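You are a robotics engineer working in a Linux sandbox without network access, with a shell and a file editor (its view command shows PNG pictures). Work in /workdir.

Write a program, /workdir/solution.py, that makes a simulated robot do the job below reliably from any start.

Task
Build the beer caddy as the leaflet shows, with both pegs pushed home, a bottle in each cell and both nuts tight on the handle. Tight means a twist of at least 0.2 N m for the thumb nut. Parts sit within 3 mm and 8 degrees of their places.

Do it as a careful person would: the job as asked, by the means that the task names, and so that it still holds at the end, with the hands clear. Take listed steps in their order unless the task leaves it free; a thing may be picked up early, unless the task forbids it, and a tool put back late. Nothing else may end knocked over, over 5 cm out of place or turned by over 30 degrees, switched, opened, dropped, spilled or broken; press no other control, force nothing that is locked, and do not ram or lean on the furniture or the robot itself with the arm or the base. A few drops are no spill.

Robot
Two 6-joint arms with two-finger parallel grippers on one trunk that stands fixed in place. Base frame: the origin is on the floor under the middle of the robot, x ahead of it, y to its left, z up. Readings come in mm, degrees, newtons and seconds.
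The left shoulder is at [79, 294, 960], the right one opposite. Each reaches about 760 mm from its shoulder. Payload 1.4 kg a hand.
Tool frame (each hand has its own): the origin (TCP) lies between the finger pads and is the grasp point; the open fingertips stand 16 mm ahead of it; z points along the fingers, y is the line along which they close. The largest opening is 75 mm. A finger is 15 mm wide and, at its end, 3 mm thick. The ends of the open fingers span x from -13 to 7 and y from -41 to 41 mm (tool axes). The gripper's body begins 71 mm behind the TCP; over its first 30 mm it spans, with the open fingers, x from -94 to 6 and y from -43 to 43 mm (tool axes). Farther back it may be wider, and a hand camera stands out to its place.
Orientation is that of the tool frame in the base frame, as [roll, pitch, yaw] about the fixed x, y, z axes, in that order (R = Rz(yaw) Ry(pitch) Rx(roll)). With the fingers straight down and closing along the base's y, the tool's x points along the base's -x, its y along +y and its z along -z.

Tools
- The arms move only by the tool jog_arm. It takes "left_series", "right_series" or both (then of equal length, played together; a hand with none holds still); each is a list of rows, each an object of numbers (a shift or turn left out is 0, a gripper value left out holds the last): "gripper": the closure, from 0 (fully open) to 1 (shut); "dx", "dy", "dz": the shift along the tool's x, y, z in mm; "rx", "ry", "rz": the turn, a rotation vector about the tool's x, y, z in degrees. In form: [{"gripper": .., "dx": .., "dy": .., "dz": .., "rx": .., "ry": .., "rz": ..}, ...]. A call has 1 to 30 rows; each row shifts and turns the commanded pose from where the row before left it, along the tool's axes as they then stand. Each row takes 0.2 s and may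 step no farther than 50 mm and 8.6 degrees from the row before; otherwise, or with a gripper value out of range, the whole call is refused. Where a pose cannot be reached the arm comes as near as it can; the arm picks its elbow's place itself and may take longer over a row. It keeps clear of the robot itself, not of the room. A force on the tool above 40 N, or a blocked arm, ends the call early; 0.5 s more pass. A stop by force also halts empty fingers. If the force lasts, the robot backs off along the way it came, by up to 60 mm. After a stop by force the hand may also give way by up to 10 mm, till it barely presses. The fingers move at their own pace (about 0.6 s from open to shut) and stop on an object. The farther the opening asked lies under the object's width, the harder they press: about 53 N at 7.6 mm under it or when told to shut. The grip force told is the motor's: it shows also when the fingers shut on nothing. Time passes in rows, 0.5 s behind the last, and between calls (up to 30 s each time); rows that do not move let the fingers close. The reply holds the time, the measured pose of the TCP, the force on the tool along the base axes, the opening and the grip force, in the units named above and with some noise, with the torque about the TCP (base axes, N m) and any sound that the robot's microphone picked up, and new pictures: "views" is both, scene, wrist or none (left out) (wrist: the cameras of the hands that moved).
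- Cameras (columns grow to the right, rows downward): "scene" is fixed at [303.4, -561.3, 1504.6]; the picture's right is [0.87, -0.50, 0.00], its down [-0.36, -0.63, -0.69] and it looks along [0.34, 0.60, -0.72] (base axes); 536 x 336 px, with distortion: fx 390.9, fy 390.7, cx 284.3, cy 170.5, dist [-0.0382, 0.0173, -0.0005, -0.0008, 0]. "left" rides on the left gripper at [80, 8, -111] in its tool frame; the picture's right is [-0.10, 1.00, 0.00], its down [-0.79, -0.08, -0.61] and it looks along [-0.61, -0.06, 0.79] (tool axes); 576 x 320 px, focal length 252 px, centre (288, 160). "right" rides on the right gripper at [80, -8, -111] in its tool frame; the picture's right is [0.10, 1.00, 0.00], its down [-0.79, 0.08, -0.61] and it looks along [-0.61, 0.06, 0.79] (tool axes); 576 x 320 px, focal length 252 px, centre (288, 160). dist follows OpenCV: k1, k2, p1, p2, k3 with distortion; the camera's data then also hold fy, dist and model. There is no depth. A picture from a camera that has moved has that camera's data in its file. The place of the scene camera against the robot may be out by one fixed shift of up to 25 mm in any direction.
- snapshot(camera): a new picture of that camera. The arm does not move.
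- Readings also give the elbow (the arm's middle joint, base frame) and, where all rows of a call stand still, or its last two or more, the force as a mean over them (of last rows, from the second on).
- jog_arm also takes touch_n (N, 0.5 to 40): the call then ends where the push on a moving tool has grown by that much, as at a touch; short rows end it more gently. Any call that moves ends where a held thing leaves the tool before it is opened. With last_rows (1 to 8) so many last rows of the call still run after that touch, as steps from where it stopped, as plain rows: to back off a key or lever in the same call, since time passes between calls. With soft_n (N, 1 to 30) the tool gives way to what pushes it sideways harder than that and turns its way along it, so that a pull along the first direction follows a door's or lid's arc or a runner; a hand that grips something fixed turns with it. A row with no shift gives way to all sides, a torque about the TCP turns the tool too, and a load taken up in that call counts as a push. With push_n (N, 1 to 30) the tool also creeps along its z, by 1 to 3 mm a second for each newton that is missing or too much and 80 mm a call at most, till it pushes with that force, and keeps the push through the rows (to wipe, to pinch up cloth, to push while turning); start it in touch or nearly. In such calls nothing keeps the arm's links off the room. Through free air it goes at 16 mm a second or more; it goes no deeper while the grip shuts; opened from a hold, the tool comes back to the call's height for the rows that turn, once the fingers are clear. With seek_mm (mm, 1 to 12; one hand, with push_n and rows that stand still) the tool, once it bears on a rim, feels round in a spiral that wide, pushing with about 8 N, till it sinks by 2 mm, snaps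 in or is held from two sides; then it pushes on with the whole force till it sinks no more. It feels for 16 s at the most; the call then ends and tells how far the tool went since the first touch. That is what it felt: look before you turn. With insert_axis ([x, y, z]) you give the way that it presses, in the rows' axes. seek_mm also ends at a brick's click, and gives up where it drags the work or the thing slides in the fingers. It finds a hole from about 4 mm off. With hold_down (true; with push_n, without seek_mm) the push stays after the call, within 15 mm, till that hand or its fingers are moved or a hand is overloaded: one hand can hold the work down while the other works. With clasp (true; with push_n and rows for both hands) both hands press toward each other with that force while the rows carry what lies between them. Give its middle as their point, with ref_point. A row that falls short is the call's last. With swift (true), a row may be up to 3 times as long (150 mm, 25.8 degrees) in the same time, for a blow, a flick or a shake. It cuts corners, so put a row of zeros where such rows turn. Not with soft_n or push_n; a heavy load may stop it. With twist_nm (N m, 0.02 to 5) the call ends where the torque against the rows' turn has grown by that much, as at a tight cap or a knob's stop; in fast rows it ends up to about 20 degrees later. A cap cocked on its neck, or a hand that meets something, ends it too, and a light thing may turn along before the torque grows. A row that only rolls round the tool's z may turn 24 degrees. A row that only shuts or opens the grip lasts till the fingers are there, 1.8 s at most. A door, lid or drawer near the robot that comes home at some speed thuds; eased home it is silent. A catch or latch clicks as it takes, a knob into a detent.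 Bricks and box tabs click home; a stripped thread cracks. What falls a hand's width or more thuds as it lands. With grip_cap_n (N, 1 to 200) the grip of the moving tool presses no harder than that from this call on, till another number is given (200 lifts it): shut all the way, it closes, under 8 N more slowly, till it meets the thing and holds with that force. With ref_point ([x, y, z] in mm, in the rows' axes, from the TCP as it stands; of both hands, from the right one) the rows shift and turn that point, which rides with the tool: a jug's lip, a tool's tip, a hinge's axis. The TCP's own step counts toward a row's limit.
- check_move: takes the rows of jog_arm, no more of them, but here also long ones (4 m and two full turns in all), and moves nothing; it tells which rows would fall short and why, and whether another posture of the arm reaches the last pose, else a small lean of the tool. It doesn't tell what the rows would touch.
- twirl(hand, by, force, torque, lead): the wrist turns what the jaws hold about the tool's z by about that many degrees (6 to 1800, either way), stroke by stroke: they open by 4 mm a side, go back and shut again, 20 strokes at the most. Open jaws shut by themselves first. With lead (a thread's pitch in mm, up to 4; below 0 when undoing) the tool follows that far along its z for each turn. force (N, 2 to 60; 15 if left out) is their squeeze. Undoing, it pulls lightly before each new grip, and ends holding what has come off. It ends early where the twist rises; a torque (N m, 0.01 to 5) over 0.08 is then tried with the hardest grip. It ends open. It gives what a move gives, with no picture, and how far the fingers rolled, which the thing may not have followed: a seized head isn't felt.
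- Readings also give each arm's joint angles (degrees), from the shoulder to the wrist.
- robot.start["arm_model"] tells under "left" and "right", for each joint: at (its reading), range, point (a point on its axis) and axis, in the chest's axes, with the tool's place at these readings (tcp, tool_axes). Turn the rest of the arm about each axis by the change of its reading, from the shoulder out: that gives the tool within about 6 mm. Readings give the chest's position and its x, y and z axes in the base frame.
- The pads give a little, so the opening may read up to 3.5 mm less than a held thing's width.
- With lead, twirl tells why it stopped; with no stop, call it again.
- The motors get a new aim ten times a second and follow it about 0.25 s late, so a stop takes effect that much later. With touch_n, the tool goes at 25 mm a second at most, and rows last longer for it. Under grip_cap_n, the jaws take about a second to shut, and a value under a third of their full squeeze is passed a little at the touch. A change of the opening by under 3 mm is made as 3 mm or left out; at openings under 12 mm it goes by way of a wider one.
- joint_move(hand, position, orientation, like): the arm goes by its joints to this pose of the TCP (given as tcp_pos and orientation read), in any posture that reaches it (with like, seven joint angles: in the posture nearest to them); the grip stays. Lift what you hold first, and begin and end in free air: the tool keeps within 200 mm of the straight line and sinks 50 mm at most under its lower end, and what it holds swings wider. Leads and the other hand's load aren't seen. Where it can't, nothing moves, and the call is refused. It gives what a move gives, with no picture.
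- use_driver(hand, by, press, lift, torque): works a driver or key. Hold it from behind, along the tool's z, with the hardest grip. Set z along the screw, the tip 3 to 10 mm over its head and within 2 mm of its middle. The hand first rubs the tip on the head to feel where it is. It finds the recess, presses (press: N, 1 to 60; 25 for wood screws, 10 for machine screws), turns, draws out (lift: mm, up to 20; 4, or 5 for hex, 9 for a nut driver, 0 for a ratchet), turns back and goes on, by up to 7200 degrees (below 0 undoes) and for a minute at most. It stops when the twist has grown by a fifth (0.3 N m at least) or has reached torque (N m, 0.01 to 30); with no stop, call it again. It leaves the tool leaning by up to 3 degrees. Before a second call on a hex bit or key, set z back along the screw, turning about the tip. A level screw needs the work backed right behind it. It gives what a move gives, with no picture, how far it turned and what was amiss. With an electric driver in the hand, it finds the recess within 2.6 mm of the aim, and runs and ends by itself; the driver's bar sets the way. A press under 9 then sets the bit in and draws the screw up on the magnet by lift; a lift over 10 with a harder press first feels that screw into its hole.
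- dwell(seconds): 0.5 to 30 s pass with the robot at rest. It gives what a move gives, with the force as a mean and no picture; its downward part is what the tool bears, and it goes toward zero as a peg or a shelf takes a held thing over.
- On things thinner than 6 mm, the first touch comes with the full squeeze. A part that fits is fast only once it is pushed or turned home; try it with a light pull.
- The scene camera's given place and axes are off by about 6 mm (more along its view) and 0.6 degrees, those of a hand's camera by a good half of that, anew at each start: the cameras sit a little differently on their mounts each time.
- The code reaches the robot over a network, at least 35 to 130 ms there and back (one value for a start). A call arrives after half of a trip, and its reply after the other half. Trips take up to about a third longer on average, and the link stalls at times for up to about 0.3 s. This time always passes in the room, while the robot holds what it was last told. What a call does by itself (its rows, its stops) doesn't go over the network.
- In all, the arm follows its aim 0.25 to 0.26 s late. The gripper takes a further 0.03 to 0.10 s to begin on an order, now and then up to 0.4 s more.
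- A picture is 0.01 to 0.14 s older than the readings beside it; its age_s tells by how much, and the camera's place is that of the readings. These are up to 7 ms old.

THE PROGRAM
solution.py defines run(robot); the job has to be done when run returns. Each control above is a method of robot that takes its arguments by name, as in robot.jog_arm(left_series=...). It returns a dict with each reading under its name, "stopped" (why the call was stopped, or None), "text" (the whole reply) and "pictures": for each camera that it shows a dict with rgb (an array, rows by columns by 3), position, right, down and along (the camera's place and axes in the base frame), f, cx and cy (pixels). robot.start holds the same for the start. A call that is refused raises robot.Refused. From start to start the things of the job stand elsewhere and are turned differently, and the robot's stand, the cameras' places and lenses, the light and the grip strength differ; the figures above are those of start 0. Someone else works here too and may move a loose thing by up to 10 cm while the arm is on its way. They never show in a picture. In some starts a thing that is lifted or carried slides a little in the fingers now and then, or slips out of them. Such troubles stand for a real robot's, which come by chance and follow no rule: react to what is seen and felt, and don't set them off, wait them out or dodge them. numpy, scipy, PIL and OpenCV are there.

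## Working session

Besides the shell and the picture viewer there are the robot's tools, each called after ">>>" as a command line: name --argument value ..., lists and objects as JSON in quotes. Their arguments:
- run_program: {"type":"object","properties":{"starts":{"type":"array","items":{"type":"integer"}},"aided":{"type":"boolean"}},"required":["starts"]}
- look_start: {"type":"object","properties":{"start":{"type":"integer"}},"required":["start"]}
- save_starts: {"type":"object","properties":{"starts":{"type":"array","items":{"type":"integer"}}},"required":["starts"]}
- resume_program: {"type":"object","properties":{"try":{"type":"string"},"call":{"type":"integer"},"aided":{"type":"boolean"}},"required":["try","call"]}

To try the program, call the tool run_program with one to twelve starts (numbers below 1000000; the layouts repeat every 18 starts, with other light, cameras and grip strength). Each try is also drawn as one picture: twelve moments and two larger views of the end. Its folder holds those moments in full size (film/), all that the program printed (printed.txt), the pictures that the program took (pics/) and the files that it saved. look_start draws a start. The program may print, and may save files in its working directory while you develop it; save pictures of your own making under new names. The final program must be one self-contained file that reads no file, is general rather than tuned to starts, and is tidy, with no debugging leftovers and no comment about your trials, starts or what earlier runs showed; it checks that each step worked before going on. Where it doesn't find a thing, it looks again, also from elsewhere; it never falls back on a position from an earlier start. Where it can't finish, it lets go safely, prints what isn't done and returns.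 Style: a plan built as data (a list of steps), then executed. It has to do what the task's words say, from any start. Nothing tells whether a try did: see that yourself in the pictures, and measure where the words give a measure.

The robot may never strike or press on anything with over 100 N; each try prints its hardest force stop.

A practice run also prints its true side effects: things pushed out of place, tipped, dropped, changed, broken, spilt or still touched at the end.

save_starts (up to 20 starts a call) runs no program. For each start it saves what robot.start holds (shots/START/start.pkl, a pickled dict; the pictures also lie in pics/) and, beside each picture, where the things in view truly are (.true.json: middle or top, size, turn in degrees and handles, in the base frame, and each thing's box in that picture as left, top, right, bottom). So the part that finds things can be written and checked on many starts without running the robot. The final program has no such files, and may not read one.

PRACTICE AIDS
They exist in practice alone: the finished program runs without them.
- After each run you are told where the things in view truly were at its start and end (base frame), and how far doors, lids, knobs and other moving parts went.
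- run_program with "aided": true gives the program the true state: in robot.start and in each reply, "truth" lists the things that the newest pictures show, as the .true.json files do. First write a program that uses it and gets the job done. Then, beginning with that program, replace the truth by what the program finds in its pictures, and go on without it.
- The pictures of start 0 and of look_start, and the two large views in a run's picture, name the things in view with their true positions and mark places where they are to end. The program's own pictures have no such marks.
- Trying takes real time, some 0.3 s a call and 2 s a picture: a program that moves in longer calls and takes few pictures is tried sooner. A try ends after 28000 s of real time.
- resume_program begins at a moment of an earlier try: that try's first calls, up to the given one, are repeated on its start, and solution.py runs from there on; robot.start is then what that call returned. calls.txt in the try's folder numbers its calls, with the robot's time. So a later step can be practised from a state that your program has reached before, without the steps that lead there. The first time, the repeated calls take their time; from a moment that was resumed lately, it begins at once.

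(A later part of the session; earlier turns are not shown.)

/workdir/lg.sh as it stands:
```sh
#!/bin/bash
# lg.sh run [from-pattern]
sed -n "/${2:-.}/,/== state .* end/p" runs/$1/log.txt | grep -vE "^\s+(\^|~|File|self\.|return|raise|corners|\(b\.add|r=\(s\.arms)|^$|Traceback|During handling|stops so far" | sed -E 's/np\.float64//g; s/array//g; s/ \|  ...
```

View /workdir/v/a.png

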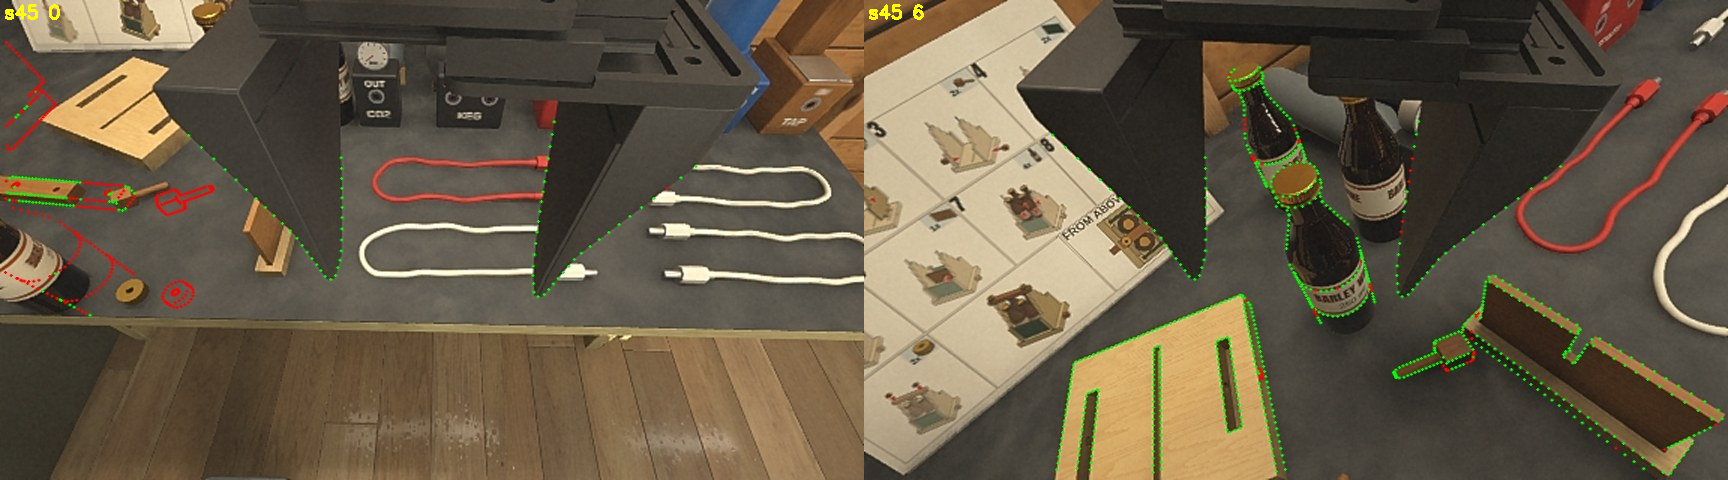

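```bash
cd /workdir && sed -n 95,211p src/p3_sight.py; sed -n 110,200p src/p9_bench.py; ls shots | wc -l
```

```text
    def keep(self, chosen):
        for name, value in vars(self).items():
            if isinstance(value, np.ndarray):
                setattr(self, name, value[chosen])

    def sort_out(self, camera, bodies):
        """Drops hidden points, and notes which materials meet at the others."""
        steps = np.array([-3.0, -0.9, 0.0, 0.9, 3.0])
        pixels = self.pixel[:, None] + steps[:, None] * self.across[:, None]
        hits = cast(self.view, camera, bodies, pixels.reshape(-1, 2))
        depth, owner, material, normal, offset = (
            column.reshape(len(pixels), 5, *column.shape[1:]) for column in hits)

        def alike(a, b):
            facing = (normal[:, a] * normal[:, b]).sum(1)
            level = (facing > 0.999) & (np.abs(offset[:, a] - offset[:, b]) < 1)
            curved = (facing > 0.8) & (facing <= 0.999) & (owner[:, a] == owner[:, b])
            return (material[:, a] == material[:, b]) & (level | curved | (owner[:, [a, b]] < 0).all(1))

        foreign = (owner != self.body[:, None]) & (depth < self.depth[:, None] - 8)
        shown = (depth[:, 2] > self.depth - 1.5) & ~foreign.any(1) & ~alike(1, 3)
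        shown &= (owner[:, [1, 3]] == self.body[:, None]).any(1)
        self.sides = material[:, [1, 3]]
        self.outer = self.sides[:, 0] != self.sides[:, 1]
        crowded = ~(alike(0, 1) & alike(3, 4))
        contrast = (material[:, 0] != material[:, 1]) | (material[:, 3] != material[:, 4])
        shown &= self.outer | ~contrast
        self.weight = self.length / 5 * np.where(self.outer, 1.0, 0.5) * np.where(crowded, 0.4, 1.0)
        self.weight *= np.where(self.point[:, 2] < BENCH_Z + 2.5, 0.3, 1.0)  # edges on the bench lie in shadow
        self.keep(shown)

    def measure(self, reach):
        """Finds the colour steps across each point, as far out as reach (pixels)."""
        steps = np.arange(-reach - 3, reach + 3.01, self.STEP)
        along = self.across[:, ::-1] * [-1, 1]
        line = self.pixel[:, None] + steps[:, None] * self.across[:, None]
        colour = sum(cv2.remap(self.view.light, (line + t * along[:, None]).astype(np.float32), None,
                               cv2.INTER_LINEAR, borderMode=cv2.BORDER_REPLICATE)
                     for t in (-1.8, -0.6, 0.6, 1.8)) / 4
        slope = np.linalg.norm(colour[:, 2:] - colour[:, :-2], axis=2)[:, 4:-4]
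        before, middle, after = slope[:, :-2], slope[:, 1:-1], slope[:, 2:]
        peak = (middle > before) & (middle >= after)
        fine = 0.5 * (before - after) / np.minimum(before - 2 * middle + after, -1e-9)
        self.place = steps[6:-6] + self.STEP * np.clip(fine, -0.5, 0.5)
        logs = np.log(colour + 0.006) / 2.2
        change = logs[:, 10:-2] - logs[:, 2:-10]
        hue = np.stack([change[..., 0] - change[..., 2], change[..., 1] - change[..., 0]], axis=2)
        due = HUES[self.sides[:, 1]] - HUES[self.sides[:, 0]]
        size = (due ** 2).sum(1)
        share = (hue * due[:, None]).sum(2) / np.maximum(size, 0.01)[:, None]
        known = ((size > 0.15) & (self.sides != UNKNOWN).all(1) & (self.sides != HOLE).all(1))[:, None]
        darker = (np.isin(self.sides, (HOLE, ROBOT, GLASS)).astype(float) @ [1, -1])[:, None] * change.mean(2)
        paler = ((self.sides == PALE).astype(float) @ [-1, 1])[:, None] * change.mean(2) * (self.sides == GREY).any(1)[:, None]
        fits = np.maximum(share / 0.25, np.maximum(darker, paler) / 0.6)
        fits = np.where(known, np.clip(fits, 0.05, 1), np.where(darker < 0, 0.15, 1))
        strength = middle / (colour[:, 6:-6].mean(2) + 0.009) / 2.2
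        self.merit = peak * fits * strength ** 2 / (strength ** 2 + 0.063 ** 2)
        self.merit *= (middle / np.maximum(cv2.dilate(middle, np.ones((1, 11))), 1e-9)) ** 0.35
        self.merit *= self.view.holds(line[:, 6:-6], 1)

    def nearest(self, chosen, expected, width):
        """For the chosen points: the likeliest step near the expected place, and its worth."""
        worth = self.merit[chosen] * np.exp(-0.5 * ((self.place[chosen] - expected[:, None]) / width) ** 2)
        best = (np.arange(len(worth)), worth.argmax(1))
        return self.place[chosen][best], worth[best]

    def field(self, chosen, width):
        """The best step's worth for each place across the chosen points."""
        merit = self.merit[chosen]
        field = merit.copy()
        for k in range(1, min(int(5 * width) + 1, merit.shape[1])):
            fade = np.exp(-0.5 * (k * self.STEP / width) ** 2)
            field[:, k:] = np.maximum(field[:, k:], fade * merit[:, :-k])
            field[:, :-k] = np.maximum(field[:, :-k], fade * merit[:, k:])
        return np.pad(field, ((0, 0), (1, 1))).astype(np.float32)

    def search(self, chosen, start, effect, random):
        """The best-fitting error, in standard deviations; effect gives its pixels per point."""
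        if len(chosen) > 350:
            some = random.choice(len(chosen), 350, replace=False)
            chosen, start, effect = chosen[some], start[some], effect[some]
        _, sizes, ways = np.linalg.svd(effect / np.sqrt(len(chosen)), full_matrices=False)
        ways, sizes = ways[sizes > 0.3], sizes[sizes > 0.3]
        if not len(sizes) or sizes[0] < 0.8:
            return np.zeros(effect.shape[1])
        moves = (ways @ effect.T / self.STEP).astype(np.float32)
        weight = self.weight[chosen].astype(np.float32)
        scale = min(weight.sum(), 40.0) / weight.sum()
        tries = random.normal(size=(4000, len(sizes))) * random.uniform(0.4, 1.6, (4000, 1))
        widths = [w for w in (6.0, 4.0, 2.8, 2.0, 1.4, 1.0, 0.8) if w <= max(0.5 * sizes[0], 1.4)]
        for width in widths:
            field = self.field(chosen, width)
            middle = (start / self.STEP + field.shape[1] / 2).astype(np.float32)
            for _ in range(2):
                index = np.clip(tries.astype(np.float32) @ moves + middle, 0, field.shape[1] - 1).astype(int)
                score = scale * (field[np.arange(len(chosen)), index] @ weight) - 0.25 * (tries ** 2).sum(1)
                best = tries[np.argsort(-score)[:30]]
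                jitter = np.minimum(0.6 * width / sizes, 0.6) * random.uniform(0.1, 1, (900, 1))
                tries = np.vstack([best, np.repeat(best, 30, 0) + jitter * random.normal(size=(900, len(sizes)))])
        return best[0] @ ways

    def settle(self, chosen, start, effect, error, widths=(1.6, 1.2, 0.9, 0.7, 0.7)):
        """Refines an error by least squares; also gives each point's weight."""
        _, line = np.unique(self.body[chosen] * 1000 + self.label[chosen], return_inverse=True)
        for width in widths:
            found, worth = self.nearest(chosen, start + effect @ error, width)
            weight = self.weight[chosen] * worth
            weight = weight / (0.12 + 0.03 * np.bincount(line, weight)[line])
            weighted = effect.T * weight
            error = np.linalg.solve(np.eye(len(error)) + weighted @ effect, weighted @ (found - start))
        return error, weight

    def agreement(self, chosen, expected):
        """The share of the chosen points' outline that the picture shows where it is expected."""
        weight = self.weight[chosen] * np.where(self.outer[chosen], 1.0, 0.3)
        width = np.where((self.sides[chosen] == BRASS).any(1, keepdims=True), 1.5, 0.9)  # brass glares
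        return float(self.nearest(chosen, expected, width)[1] @ weight / max(weight.sum(), 1e-6))
        self.unseen **= 0.75
        self.view_from(hand, Outlook(world, hand).on_points(points, weights[hand] ** 2))
        self.vain_looks = (self.vain_looks + 1) * (len(world.things) <= known)

    def find(self, kind):
        """Looks about while parts are missing, longest for those that are needed now, and checks each new find."""
        world = self.world
        while True:
            kinds = [sought.members[-1][0] for sought in missing(world)]
            needed = {"end board", "floor", "bottle"} & set(kinds) or kind in kinds and not stock(world, kind)
            if kinds and self.vain_looks < (25 if needed else 10):
                self.search(kinds)
            elif needed:
                self.vain_looks = 0
                raise Trouble("not found: " + ", ".join(kinds))
            elif doubtful(world):
                thing = doubtful(world)[0]
                with contextlib.suppress(Changed):
                    self.confirm(self.face(thing), thing)
                thing.found_from = None
            else:
                return

    def lose(self, thing):
        """Gives up a thing's place; it will be looked for, first round where it was."""
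        away = np.linalg.norm(apply(self.world.bench, GRID)[:, :2] - self.world.pose(thing)[:2, 3], axis=1)
        self.unseen, self.vain_looks = np.maximum(self.unseen, 0.15 + np.exp(-(away / 120) ** 2)), 0
        if thing in self.world.things:
            self.world.things.remove(thing)

    def confirm(self, hand, thing, least=0.44):
        """Looks at a thing that is about to be taken, allowing that it may have been moved."""
        world, view = self.world, self.arms.picture(hand)
        loose = thing.parent is None
        for width in (1, 7):
            if loose:
                world.loosen(thing, ON_BENCH * [width, width, 1, 1, 1, 1.5 * width])
            agreement, outline = self.look(hand, [thing], view).get(thing, (1, 0))
            if thing not in world.things:
                break
            if agreement > min(least if loose else 0.2, (outline - 5) / 25) or thing.seat:
                return
        self.lose(thing)
        self.look(hand, view=view)
        raise Changed(f"the {thing.kind} is not where it was")

    def grasp(self, move):
        """Shuts the fingers on the thing of a move."""
        world, arms, hand, thing = self.world, self.arms, move.hand, move.thing
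        handling = HANDLING[thing.kind]
        turn = inv(world.pose(thing)) @ min(alike(thing.kind, world.pose(thing)),
                                            key=lambda pose: norm(difference(pose, move.take.pose)[1]))
        self.reach(hand, move.take.tools, handling.width + handling.play)
        for mm, least in ((20, 0.44), (0, 0.34)):  # close by, the thing lies in the hand's shadow
            self.confirm(hand, thing, least)
            tool = world.pose(thing) @ turn @ move.grip
            shift, twist = difference(move.take.tools[1], tool)
            if norm(shift) > 9 or norm(twist) > 9:
                raise Changed(f"the {thing.kind} has been moved")
            arms.line(hand, *([backed(tool, 42)] * (mm > 0)), backed(tool, mm), mm=8 if mm else 4, free=mm > 0)
        arms.settle(hand, tool, 2.0, 2)
        width = arms.grip(hand, 0)
        if not holds(thing.kind, width):
            arms.grip(hand, handling.width + handling.play)
            arms.line(hand, backed(arms.tool(hand), 45))
            raise Changed(f"the fingers shut to {width:.1f} mm instead of holding the {thing.kind}")
        return turn

    def take(self, move):
        """Takes a thing and lifts it free; one that has entered its seat stays in it."""
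        world, arms, hand, thing = self.world, self.arms, move.hand, move.thing
        turn = self.grasp(move)
        seat, thing.berth = thing.seat, (thing.parent, thing.pose, thing.seat)
        started = seat and is_started(seat, thing.pose)
        shift, twist = difference(frame(), inv(arms.tool(hand)) @ world.pose(thing) @ turn @ move.grip)
        pose = frame(shift * [1, 0, 1], from_rotvec(twist * [0, 1, 0])) @ inv(move.grip)
        world.put(thing, world.tool[hand], pose, EXACT)
        world.loosen(thing, GRIPPED, arms.tool(hand))
        thing.seat = None
        if not started:
            way = -(seat.entry + 10) * world.pose(self.floor)[:3, :3] @ seat.way if seat else HANDLING[thing.kind].rise * UP
            arms.line(hand, shifted(arms.tool(hand), way), mm=6, free=False)
        self.look(hand)

    def release(self, hand, kind):
        """Takes the strain off an arm and opens its fingers."""
        with contextlib.suppress(Trouble):
            self.arms.follow(hand, [self.world.joints[hand]], free=False)
        self.arms.grip(hand, HANDLING[kind].width + HANDLING[kind].play, grip_cap_n=200)

    def let_go(self, hand, kind):
18
```

```bash
cd /workdir && W=170 ./lg.sh 043_start46 "step 3 True" | grep -v "look " | head -50
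```

```text
== state 189 t=326.3 step 3 True
 sits end board [ 0.92 56.46 0. 0. ] [ 0.06 -0.28 0.11] [ 0. -0.18 -0.05]
[191 326s] grasp ('left', 'peg', ([359., -16., 749.]), (3.5))
[191 326s] rest right
[201 347s] set_down (([467., 538., 750.]), 79)
[211 369s] grasp ('left', 'peg', ([468., 536., 750.]), (3.4))
[219 380s] fit ('left', 'peg')
TROUBLE 4 NoWay("the left hand can't bring the peg to its place as it holds it") add>bring>fit>best_way
== state 219 t=380.0 trouble 4
recover peg
[222 381s] fit ('left', 'peg')
TROUBLE 4 NoWay("the left hand can't bring the peg to its place as it holds it") add>bring>fit>best_way
== state 222 t=381.2 trouble 4
recover peg
[224 381s] fit ('left', 'peg')
TROUBLE 4 NoWay("the left hand can't bring the peg to its place as it holds it") add>bring>fit>best_way
== state 224 t=381.2 trouble 4
recover None
TROUBLE in recover NoWay('there is no place to which the peg can be moved') recover>free_hands>park
recover peg
[228 381s] fit ('left', 'peg')
TROUBLE 4 NoWay("the left hand can't bring the peg to its place as it holds it") add>bring>fit>best_way
== state 228 t=381.2 trouble 4
recover peg
[230 381s] fit ('left', 'peg')
TROUBLE 4 NoWay("the left hand can't bring the peg to its place as it holds it") add>bring>fit>best_way
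== state 230 t=381.2 trouble 4
recover None
TROUBLE in recover NoWay('there is no place to which the peg can be moved') recover>free_hands>park
recover peg
[234 381s] fit ('left', 'peg')
TROUBLE 4 NoWay("the left hand can't bring the peg to its place as it holds it") add>bring>fit>best_way
== state 234 t=381.2 trouble 4
recover peg
[236 381s] fit ('left', 'peg')
TROUBLE 4 NoWay("the left hand can't bring the peg to its place as it holds it") add>bring>fit>best_way
== state 236 t=381.2 trouble 4
recover None
TROUBLE in recover NoWay('there is no place to which the peg can be moved') recover>free_hands>park
recover peg
[240 381s] fit ('left', 'peg')
TROUBLE 4 NoWay("the left hand can't bring the peg to its place as it holds it") add>bring>fit>best_way
== state 240 t=381.2 trouble 4
recover peg
[242 381s] fit ('left', 'peg')
TROUBLE 4 NoWay("the left hand can't bring the peg to its place as it holds it") add>bring>fit>best_way
== state 242 t=381.2 trouble 4
== state 242 t=381.2 step 4 False
recover None
TROUBLE in recover NoWay('there is no place to which the peg can be moved') recover>free_hands>park
```

```bash
cd /workdir && cat src/p8_handling.py; sed -n 200,305p src/p9_bench.py
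```

```text
# ---------------------------------------------------------------- how each part is held and where it goes

def pinch(x, y, tip_z, yaw, pitch):
    """The tool's pose that has the pads' ends at (x, y) and the lowest fingertip at tip_z."""
    turn = pointing(yaw, pitch)
    place = np.array([x, y, 0.0]) - 9 * turn[:, 2]
    place[2] = tip_z - (FINGER_TIP @ turn.T)[:, 2].min()
    return frame(place, turn)


def peg_pinch(yaw, pitch):
    """One finger on the end of the peg's head, the other on its shoulder, just over the shaft."""
    return backed(frame((-19, 0, 0), pointing(yaw, pitch)), 20.5)


# width: between the fingers; play: how much wider they open; rise: the lift that frees the part;
# turns: the turns about z that leave it the same; grips: (cost, the tool's pose in the part's frame);
# spares: more grips, which serve only to move it about on the bench.
Handling = namedtuple("Handling", "width play rise turns grips spares", defaults=[[]])
ROUND = tuple(range(0, 360, 15))
HANDLING = {
    "floor": Handling(19.6, 8, 0, (0, 180), [
        (pitch / 100, pinch(82.2, 0, 10, yaw, pitch)) for yaw in (90, 270) for pitch in (10, 25, 38, 48)]),
    "end board": Handling(12, 18, 45, (0,), [
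        (pitch / 100, pinch(0, 0, 172, yaw, pitch)) for yaw in (90, 270) for pitch in (25, 35, 45, 55, 70, 85)]),
    "peg": Handling(22, 14, 35, (0,), [
        (0, pinch(-24, 0, -6, yaw, pitch)) for yaw, pitch in ((0, 39), (0, 42), (180, -30), (180, -33), (180, -36))], [
        *((abs(pitch - 32) / 60, peg_pinch(yaw, pitch)) for yaw in (90, 270) for pitch in (10, 20, 30, 40)),
        *((pitch / 100 + (x > 0), pinch(x, 0, -6, yaw, pitch))
          for x in (-19, 14) for yaw in (0, 180) for pitch in (10, 28, 43))]),
    "slat": Handling(8, 16, 40, (0, 180), [
        (abs(pitch - 15) / 60, pinch(-x, 0, 57, 0, pitch)) for pitch, x in ((0, 44), (10, 28), (20, 12), (27, 0))]),
    "notched divider": Handling(6, 16, 40, (0, 180), [
        (pitch / 60, pinch(x, 0, 57, 0, pitch)) for pitch in (0, 10, 20, 30) for x in (-20, 20)]),
    "forked divider": Handling(6, 16, 40, (0, 180), [
        (pitch / 60, pinch(-x, 0, 51, 0, pitch)) for pitch, x in ((0, 44), (10, 28), (20, 12))]),
    "bottle": Handling(30, 20, 35, ROUND, [
        (abs(pitch - 45) / 100, pinch(0, 0, 150, 0, pitch)) for pitch in (30, 45, 60, 72)], [
        (1.0, pinch(0, 0, 150, 0, 86))]),
    "handle": Handling(26, 18, 35, (0, 180), [
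        (pitch / 100, pinch(0, 0, 3, 0, pitch)) for pitch in (5, 15, 25, 35, 43)], [
        (0.6 + pitch / 100, pinch(x, 0, 3, 0, pitch)) for x in (-50, 50) for pitch in (10, 28, 43)]),
    "nut": Handling(25, 18, 35, ROUND, [
        (pitch / 60, pinch(-1, 0, 3.5, 0, pitch)) for pitch in (5, 15, 25, 35, 43)]),
}

# A place on the caddy: the part's pose in the floor's frame, the way in which it goes in, how far from its
# place it first meets the caddy, how far from its place it is let go, the hands for it, the seat of the
# part that has to stand true for it, and how far before the caddy it sets out.
Seat = namedtuple("Seat", "kind pose way entry release hands through runup", defaults=[HANDS, None, 20])
BOARD_SEATS = [Seat("end board", flat(66 * end, 0, 4, 90 + 90 * end), -UP, 20, 0) for end in (-1, 1)]
PEG_SEATS = [Seat("peg", flat(84 * end, 0, 14, 90 + 90 * end), np.array([-end, 0, 0]), 38, 0, [hand], board)
             for end, hand, board in zip((-1, 1), ("right", "left"), BOARD_SEATS)]
SLAT_SEATS = [Seat("slat", flat(0, 64.6 * side, 24), -UP, 84, 0) for side in (-1, 1)]
NOTCHED_SEAT = Seat("notched divider", flat(0, 0, 16, 90), -UP, 80, 0)
FORKED_SEAT = Seat("forked divider", flat(0, 0, 24), -UP, 64, 48, through=NOTCHED_SEAT)
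BOTTLE_SEATS = [Seat("bottle", flat(31.5 * end, 31.8 * side, 24), -UP, 72, 0) for side in (-1, 1) for end in (-1, 1)]
HANDLE_SEAT = Seat("handle", flat(0, 0, 209), -UP, 32, 0)
NUT_SEATS = [Seat("nut", flat(66 * end, 0, 225), -UP, 16, 8) for end in (-1, 1)]
BULK = [*BOARD_SEATS, *PEG_SEATS, *SLAT_SEATS, *BOTTLE_SEATS, HANDLE_SEAT]

# One way to do half of a move: the tool's poses, and the part's pose with the turn that was chosen.
Half = namedtuple("Half", "cost blockers pose tools")
Move = namedtuple("Move", "cost hand thing grip take give")


def holds(kind, opening):
    """Whether fingers that have shut to this opening have such a part between them."""
    width = HANDLING[kind].width
    narrowest = 8 if kind == "peg" else width  # a peg may be held by its shaft
    return min(0.72 * narrowest, narrowest - 4) < opening < width + 2


def short_of(seat, mm):
    """The part's pose, in the floor's frame, while it has still so far to go."""
    return shifted(seat.pose, -mm * seat.way)


def left_to_go(seat, pose):
    return (seat.pose - pose)[:3, 3] @ seat.way


def is_started(seat, pose):
    """Whether a part at this pose in the floor's frame has entered its seat, if only part of the way."""
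    togo = left_to_go(seat, pose)
    return togo < seat.entry - 4 and norm((short_of(seat, togo) - pose)[:3, 3]) < (9 if seat.kind == "peg" else 5)


def is_lodged(seat, pose):
    """Whether this is a peg that is so far in its hole that it stays there by itself."""
    return seat.kind == "peg" and is_started(seat, pose) and left_to_go(seat, pose) < 30


def occupant(world, seat):
    """The part that has been put on a seat, if any."""
    return next((thing for thing in world.all(seat.kind) if thing.seat and np.allclose(thing.seat.pose, seat.pose)), None)


def lodger(world, seat):
    """The peg that is lodged in a seat, if any."""
    thing = occupant(world, seat)
    return thing if thing and is_lodged(seat, thing.pose) else None


def best_half(room, poses, tools_for, margin=None, bend=0.0):
    """The cheapest of some like poses of a part; tools_for gives the tool's poses for one of them.

    An arm that is nearly stretched follows badly, so fine work asks for at least this bend of the elbow."""
    def spare(pose):
        angles = [room.world.joints_to(room.hand, tool) for tool in tools_for(pose)]
        return min(min(joint_room(joints), (joints[2] - bend) / 3) for joints in angles)

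    def twist(pose):
        joints = room.world.joints_to(room.hand, tools_for(pose)[0])
        return (abs(joints[5]) + abs(joints[4] - 90)) / 300 + max(bend + 20 - joints[2], 0) / 15

    best = Half(np.inf, [], None, None)
    for pose in sorted((pose for pose in poses if spare(pose) >= (margin or room.world.margin) - 1.5), key=twist):
        if twist(pose) + 0.45 < best.cost:
            cost, blockers = room.judge(tools_for(pose), margin)
            best = min(best, Half(cost + twist(pose), blockers, pose, tools_for(pose)), key=lambda half: half.cost)
    return best


def alike(kind, pose):
    return [pose @ flat(0, 0, 0, turn) for turn in HANDLING[kind].turns]


def on_bench(room, kind, pose, grip):
    """The best way to take a part from this pose with this grip, or to set it down there."""
    rise = HANDLING[kind].rise
    return best_half(room, alike(kind, pose), lambda at: [backed(at @ grip), at @ grip, raised(at @ grip, rise)])


def on_caddy(room, floor, seat, grip, margin=None):
    """The best way to lead a part to its seat with this grip."""
    def tools_for(pose):
        tools = [floor @ shifted(pose, -mm * seat.way) @ grip
                 for mm in np.interp([0, 0.65, 1], [0, 1], [seat.entry + seat.runup, seat.release])]
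        return tools + [backed(tools[-1], 25)]

    return best_half(room, alike(seat.kind, seat.pose), tools_for, margin, 38.0)


def gripper_room(world, hand, kind, **room):
    handling = HANDLING[kind]
    return Room(world, hand, handling.width + handling.play, loaded=False, others=(), **room)


def stock(world, kind):
    """The parts of a kind that are not yet on the caddy."""
    return [thing for thing in world.all(kind) if thing.seat is None]


def moves_to(world, seat, floor_pose, things, **room):
    """The ways to take one of these things to a seat, cheapest first; for None, only the way in counts."""
    moves = []
    if peg := lodger(world, seat):  # it has only the rest of its way to go
        seat = seat._replace(runup=max(left_to_go(seat, peg.pose), 10) - seat.entry)
    for hand in seat.hands:
        space = gripper_room(world, hand, seat.kind, **room)
        for cost, grip in HANDLING[seat.kind].grips:
            give = on_caddy(space, floor_pose, seat, grip)
            for thing in things if give.cost < np.inf else ():
                space.overlook(thing)
                take = Half(0, [], None, []) if thing is None else on_bench(space, seat.kind, world.pose(thing), grip)
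                space.overlook(None)
                blockers = [blocker for blocker in give.blockers if blocker is not thing]
                total = cost + take.cost + give.cost - 3 * (len(give.blockers) - len(blockers))
                moves.append(Move(total, hand, thing, grip, take, give._replace(blockers=blockers)))
    return sorted((move for move in moves if move.cost < np.inf), key=lambda move: move.cost)


def rehearse(world, floor, site, seats):
    """Seat by seat, the moves that there would be if the caddy stood at a site with nothing loose about."""
    caddy = members(world, floor)
    built = [(thing.shape, site @ inv(world.pose(floor)) @ world.pose(thing)) for thing in caddy if thing.kind != "peg"]
    gone = caddy + [thing for thing in world.things if is_loose(thing)]
    for seat in seats:
        racked = [thing for thing in stock(world, seat.kind) if thing not in gone]
        moves = moves_to(world, seat, site, racked or [None], ignore=gone, extra=built)
        yield moves
        gone = gone + [move.thing for move in moves[:1]]
        if seat.kind != "peg":
            built = built + [(SHAPES[seat.kind], site @ seat.pose)]


def arm_space(world, hand, kind, tools):
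    """The bodies of an arm that handles a kind of part at these poses of the tool."""
    opening = HANDLING[kind].width + HANDLING[kind].play
    return [body for tool in tools for body in world.arm_bodies(hand, world.joints_to(hand, tool), opening)]


def usual_site(world, for_pegs):
    """About where the caddy has to stand, as x, y and yaw, and how widely these vary.

    While the pegs go in, each arm has to get at one end; after that the caddy stands close before the robot."""
    nearest, rack = max(world.bench[0, 3] + WORKTOP[0, 0] + 85, 350), world.bench[1, 3]
    return np.array([[520, rack - 255, 88], [35, 40, 8]] if for_pegs else [[nearest + 15, rack - 240, 122], [40, 50, 20]])


def site_at(world, x, y, yaw):
    """A site for the caddy, kept off the worktop's edge and off the racks."""
    return flat(max(x, usual_site(world, False)[0, 0] - 15), min(y, world.bench[1, 3] - 212), BENCH_Z, yaw)


def sites_for(world, floor, seats, for_pegs):
    """Places for the caddy, best first, from which most of the next seats can be served."""
    caddy, now, found = members(world, floor), world.pose(floor), []
    others = [thing for thing in world.things if thing not in caddy]
    solids, loose = Solids([(thing.shape, world.pose(thing)) for thing in others]), list(map(is_loose, others))
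    usual, widths = usual_site(world, for_pegs)

    def judge(site, bonus=0.0):
        close = solids.gaps(apply(site, skin(floor.shape, 11.0))) < 14
        if not (close & ~np.array(loose)).any():
            costs = [moves[0].cost for moves in itertools.takewhile(len, rehearse(world, floor, site, seats))]
            cost = sum(costs) + 4 * (len(seats) - len(costs)) + 3 * (len(costs) < len(seats)) + 0.3 * close.sum()
            if costs:
                found.append((cost + norm(site[:3, 3] - now[:3, 3]) / 300 - bonus, site))

    judge(now, 0.3 * len(seats))
    for turn in range(150):
        if turn < 24 or len(found) < 4:
            judge(site_at(world, *usual + (1 + turn / 40) * world.random.uniform(-1, 1, 3) * widths))
    for _ in range(24 * bool(found)):
        best = sorted(found, key=lambda entry: entry[0])[world.random.integers(min(2, len(found)))][1]
        judge(site_at(world, *[*best[:2, 3], yaw_of(best)] + world.random.normal(size=3) * [12, 12, 5]))
    return [site for _, site in sorted(found, key=lambda entry: entry[0])]


def slides_between(world, floor, start, site):
    """The ways to slide the caddy from one site to another, held by a board or by the wall beyond an empty mortise."""
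    built = {thing: inv(world.pose(floor)) @ world.pose(thing) for thing in members(world, floor)}
    boards, moves = [thing for thing in built if thing.kind == "end board"], []
    others = [thing for thing in world.things if thing not in built]
    solids = Solids([(thing.shape, world.pose(thing)) for thing in others])
    points = np.vstack(skins([(thing.shape, pose) for thing, pose in built.items()]))
    shift, turn = site[:3, 3] - start[:3, 3], wrap(yaw_of(site) - yaw_of(start))
    turns = [turn + more for more in ((0,) if boards else (-180, 0, 180)) if abs(turn + more) < 130]
    for turn, lead in itertools.product(turns, (1.0, 2.0, 0.5)):
        path = [frame(start[:3, 3] + share ** (1 / lead) * shift, rot("z", share * turn) @ start[:3, :3])
                for share in np.linspace(0, 1, 9)]
        gaps = np.array([solids.gaps(apply(pose, points)) for pose in path])
        swept = [thing for thing, gap in zip(others, gaps.T) if gap[1:].min() < min(12, gap[0] - 1)]
        if not all(map(is_loose, swept)):
            continue
        for hand, thing in itertools.product(HANDS, boards or [floor]):
            room = gripper_room(world, hand, thing.kind, ignore=list(built))
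            rest = [(part.shape, start @ pose) for part, pose in built.items() if part is not thing]
            alone = gripper_room(world, hand, thing.kind, ignore=world.things, extra=rest)
            for (cost, grip), held in itertools.product(HANDLING[thing.kind].grips, alike(thing.kind, built[thing])):
                tools = [pose @ held @ grip for pose in path]
                tools = [backed(tools[0])] + tools + [backed(tools[-1])]
                reach, blockers = room.judge(tools)
                rolls = [world.joints_to(hand, tool)[5] for tool in tools]
                if reach < np.inf and alone.judge(tools[:2])[0] < np.inf and np.abs(np.diff(rolls)).max() < 60:
                    blockers = blockers + [blocker for blocker in swept if blocker not in blockers]
                    cost += reach + 3 * len(swept) + abs(turn) / 200 + 0.1 * (lead != 1)
                    take = Half(0, blockers, start @ held, tools)
                    moves.append(Move(cost, hand, thing, grip, take, Half(0, [], path, tools)))
    return sorted(moves, key=lambda move: move.cost)


def route_to(world, floor, sites):
    """The stops by which the caddy can be slid to one of some sites: that site, and one before it if need be."""
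    now, random, routes = world.pose(floor), world.random, []
    for site in sites[:16]:
        if np.allclose(site, now):
            return []
        if slides_between(world, floor, now, site):
            return [site]
    for turn in range(200 * bool(sites)):
        site = sites[random.integers(min(len(sites), 1 + turn // 20))]
        angle = wrap(yaw_of(site) - yaw_of(now))
        angle -= 360 * np.sign(angle) * (abs(angle) > 110 and turn % 2)
        place = (now[:2, 3] + site[:2, 3]) / 2 + random.normal(size=2) * min(20 + turn / 2, 60) - (0, 20)
        stop = flat(max(place[0], site[0, 3]), place[1], BENCH_Z, yaw_of(now) + random.uniform(0.35, 0.65) * angle)
        first = slides_between(world, floor, now, stop)
        second = first and slides_between(world, floor, stop, site)
        if second:
            routes.append((first[0].cost + second[0].cost, [stop, site]))
        if len(routes) >= 6:
            break
    return min(routes, key=lambda route: route[0])[1] if routes else None


def takes_of(room, thing, pose):
    """The first halves of all moves by which a hand can take a thing from a pose on the bench."""
    handling = HANDLING[thing.kind]
    return [Move(cost + take.cost, room.hand, thing, grip, take, None) for cost, grip in handling.grips + handling.spares
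            for take in [on_bench(room, thing.kind, pose, grip)] if take.cost < np.inf]


def room_beside(world, hand, thing, site):
    """The room for taking a thing once the finished caddy stands at a site."""
    caddy = [(SHAPES[seat.kind], site @ seat.pose) for seat in BULK] + [(SHAPES["floor"], site)]
    return gripper_room(world, hand, thing.kind, ignore=[thing, *members(world, world.all("floor")[0])], extra=caddy)


def within_grasp(world, thing, site=None):
    """Whether a hand can take a thing, as things stand or with the finished caddy at a site."""
    return any(takes_of(gripper_room(world, hand, thing.kind, ignore=[thing]) if site is None
                        else room_beside(world, hand, thing, site), thing, world.pose(thing)) for hand in HANDS)


def parking_for(world, thing, taboo, uses, needed, site):
    """A move that sets a thing down clear of the taboo bodies, where one of its later moves can take it.

    uses are those moves; needed tells that the thing is moved for their sake alone, if only to where their
    hand can fetch it; the caddy will stand at site. Of a thing in a hand, only the second half counts."""
    kind, pose, random = thing.kind, world.pose(thing), world.random
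    rooms = {hand: gripper_room(world, hand, kind, ignore=[thing]) for hand in HANDS}
    afterwards = {hand: room_beside(world, hand, thing, site) for hand in HANDS} if not needed else rooms
    takes = [Move(0, hand, thing, inv(thing.pose), None, None) for hand in HANDS if world.held(hand) is thing]
    takes = takes or [move for hand in HANDS for move in takes_of(rooms[hand], thing, pose)]
    takes.sort(key=lambda move: move.cost)
    strangers = [hand for hand in HANDS if any(use.hand == hand for use in uses) and all(move.hand != hand for move in takes)]
    things, taboo = Solids(rooms["left"].bodies[:-1]), Solids(list(taboo) + [(TRUNK, frame())])
    points, (low, high) = skin(thing.shape, 11.0), WORKTOP + [(25, 0), (0, 0)]
    best, tried = Move(np.inf, *[None] * 5), 0
    for turn in range(4000 * bool(takes)):
        spot = world.bench @ flat(*random.uniform(low, high), -points[:, 2].min(), random.uniform(0, 360))
        placed = apply(spot, points)
        if (apply(inv(world.bench), placed)[:, 0].min() < low[0] or things.gaps(placed).min() < 32 - turn / 250
                or taboo.gaps(placed).min() < 18):
            continue
        gives = [move._replace(cost=move.cost + give.cost + norm(spot[:3, 3] - pose[:3, 3]) / 1000, give=give)
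                 for move in takes[:8] if move.cost + 0.9 < best.cost
                 for give in [on_bench(rooms[move.hand], kind, spot, move.grip)] if not give.blockers]
        move = min(gives, key=lambda move: move.cost, default=best)
        if move.cost + 0.45 < best.cost:
            later = [use.cost - uses[0].cost + on_bench(afterwards[use.hand], kind, spot, use.grip).cost for use in uses[:6]]
            later += [3.5 + relay.cost for hand in strangers for relay in takes_of(afterwards[hand], thing, spot)]
            best = min(best, move._replace(cost=move.cost + min(later + [np.inf if needed else 5.0])),
                       key=lambda move: move.cost)
        tried += 1
        if tried > 80 and best.cost < np.inf or tried > 600:
            break
    return best if best.cost < np.inf else None


def stroke_round(world, nut):
    """The hand, the grip and the tool's turns, in clockwise order, of the best stroke that turns a nut."""
    place, found = world.pose(nut)[:3, 3], []
    for hand in HANDS:
        room = gripper_room(world, hand, "nut", ignore=[nut] + world.all("handle"))
        for cost, grip in HANDLING["nut"].grips:
            turns, costs = [], []
            for turn in range(180, -181, -10):
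                tool = flat(*place, turn) @ grip
                costs = costs[-13:] + [room.judge([raised(tool, -7), backed(tool, 25)], 6.0)[0]]
                turns = turns[-13:] + [turn] if costs[-1] < np.inf else []
                if len(turns) > 4:
                    found.append((cost + np.mean(costs[-len(turns):]) + 40 / len(turns), hand, grip, turns))
    return min(found, key=lambda entry: entry[0])[1:] if found else None
    def let_go(self, hand, kind):
        self.release(hand, kind)
        self.arms.withdraw(hand)

    def set_down(self, move):
        world, arms, hand, thing = self.world, self.arms, move.hand, move.thing
        spot = move.give.pose
        self.reach(hand, [raised(spot, HANDLING[thing.kind].rise) @ inv(thing.pose), *move.give.tools])
        world.loosen(thing, SLID, arms.tool(hand))
        self.look(hand)
        arms.line(hand, raised(spot, 8) @ inv(thing.pose), mm=8)
        arms.line(hand, raised(spot, -1.5) @ inv(thing.pose), mm=3, free=False)
        there = world.pose(thing)
        world.put(thing, None, flat(*there[:2, 3], spot[2, 3], yaw_of(there)), ON_BENCH * [3, 3, 1, 1, 1, 4])
        self.let_go(hand, thing.kind)
        self.look(hand, [thing])

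    def park(self, thing, taboo=(), uses=None, depth=0):
        """Moves a thing out of the way, or to where one of the given moves can take it."""
        later, needed = uses or self.uses.get(thing.kind, []), uses is not None
        choices = [(self.reserved + list(taboo), needed), (taboo, needed)] + [(self.reserved, False)] * needed
        move = next(filter(None, (parking_for(self.world, thing, bodies, later, strict, self.site)
                                  for bodies, strict in choices)), None)
        if move is None:
            if thing.parent is None:
                self.confirm(self.face(thing), thing)
                self.give_way(thing)
            raise NoWay(f"there is no place to which the {thing.kind} can be moved")
        if move.take and move.take.blockers and depth < 3:
            bodies = arm_space(self.world, move.hand, thing.kind, move.take.tools)
            return self.park(move.take.blockers[0], list(taboo) + bodies, depth=depth + 1)
        if move.take:
            self.take(move)
        self.set_down(move)

    def give_way(self, thing):
        """Slides the caddy off a thing that it hems in, once no nearer approach has helped."""
        world, now = self.world, self.world.pose(self.floor)
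        if world.margin > 1 or within_grasp(world, thing):
            return
        for site in (shifted(now, mm * rot("z", angle)[:, 0]) for mm in (50, 90) for angle in (0, 45, -45, 90, -90)):
            moves = slides_between(world, self.floor, now, site) if within_grasp(world, thing, site) else []
            if moves and not moves[0].take.blockers:
                return self.slide(moves[0])

    def reserve(self, *stages):
        """Notes, for each site and its seats, the space that the caddy and the hands will need, and the grips that suit."""
        self.site, self.reserved, self.uses = stages[-1][0], [], {}
        for site, seats in stages:
            self.reserved.append((SHAPES["turning space"], site))
            for seat, moves in zip(seats, rehearse(self.world, self.floor, site, seats)):
                for move in moves[:1]:
                    self.reserved += arm_space(self.world, move.hand, seat.kind, move.give.tools[::2] + move.take.tools[:2])
                self.uses[seat.kind] = sorted(self.uses.get(seat.kind, []) + moves[:4], key=lambda move: move.cost)

    def slide(self, move):
        """Slides the caddy along the path of a move."""
        world, arms, hand, floor = self.world, self.arms, move.hand, self.floor
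        self.grasp(move)
        in_hand, path = inv(arms.tool(hand)) @ world.pose(floor), move.give.pose
        try:
            arms.drag(hand, [pose @ inv(path[0]) @ world.pose(floor) for pose in path[1:]], in_hand)
        finally:
            there = arms.tool(hand) @ in_hand
            flip = 180 * (move.thing is floor and yaw_of(there) < 0)
            world.put(floor, None, flat(*there[:2, 3], BENCH_Z, yaw_of(there) + flip), ON_BENCH * [4, 4, 1, 1, 1, 3])
            self.let_go(hand, move.thing.kind)
        self.look(hand)

    def slide_to(self, site):
        """Slides the caddy to a site; what lies in its path, or would be hemmed in by it, is moved first."""
        world = self.world
        for _ in range(12):
            self.find("floor")
            moves = slides_between(world, self.floor, world.pose(self.floor), site)
            if not moves:
                break
            near = [thing for thing in filter(is_loose, world.things) if norm(thing.pose[:2, 3] - site[:2, 3]) < 220]
            blockers = moves[0].take.blockers or [
                thing for thing in near if not within_grasp(world, thing, site) and within_grasp(world, thing)]
            if not blockers:
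                return self.slide(moves[0])
            taboo = arm_space(self.world, moves[0].hand, moves[0].thing.kind, moves[0].take.tools[::2])
            self.park(blockers[0], taboo + [(SHAPES["turning space"], pose) for pose in moves[0].give.pose])
        raise Changed("the caddy's path is not free")

    def move_caddy(self, seats):
        """Brings the caddy to where the arms can serve the next seats; tells whether it had to be moved."""
        world = self.world
        self.find("floor")
        early = list(itertools.takewhile(lambda seat: seat.kind in ("end board", "peg"), seats))
        for_pegs = any(seat.kind == "peg" and not lodger(world, seat) for seat in early)
        route = route_to(world, self.floor, sites_for(world, self.floor, early if for_pegs else seats[:6], for_pegs))
        if route is None:
            raise NoWay("there is no place for the caddy that the arms can reach")
        goal = route[-1] if route else world.pose(self.floor)
        if for_pegs:
            self.reserve((goal, early), (site_at(world, *usual_site(world, False)[0]), seats[len(early):]))
        else:
            self.reserve((goal, seats))
        for site in route:
            self.slide_to(site)
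            shift, turn = difference(site, world.pose(self.floor))
            if norm(shift) > 30 or norm(turn) > 15:
                raise Changed("the caddy has not followed the hand")
        return bool(route)
```

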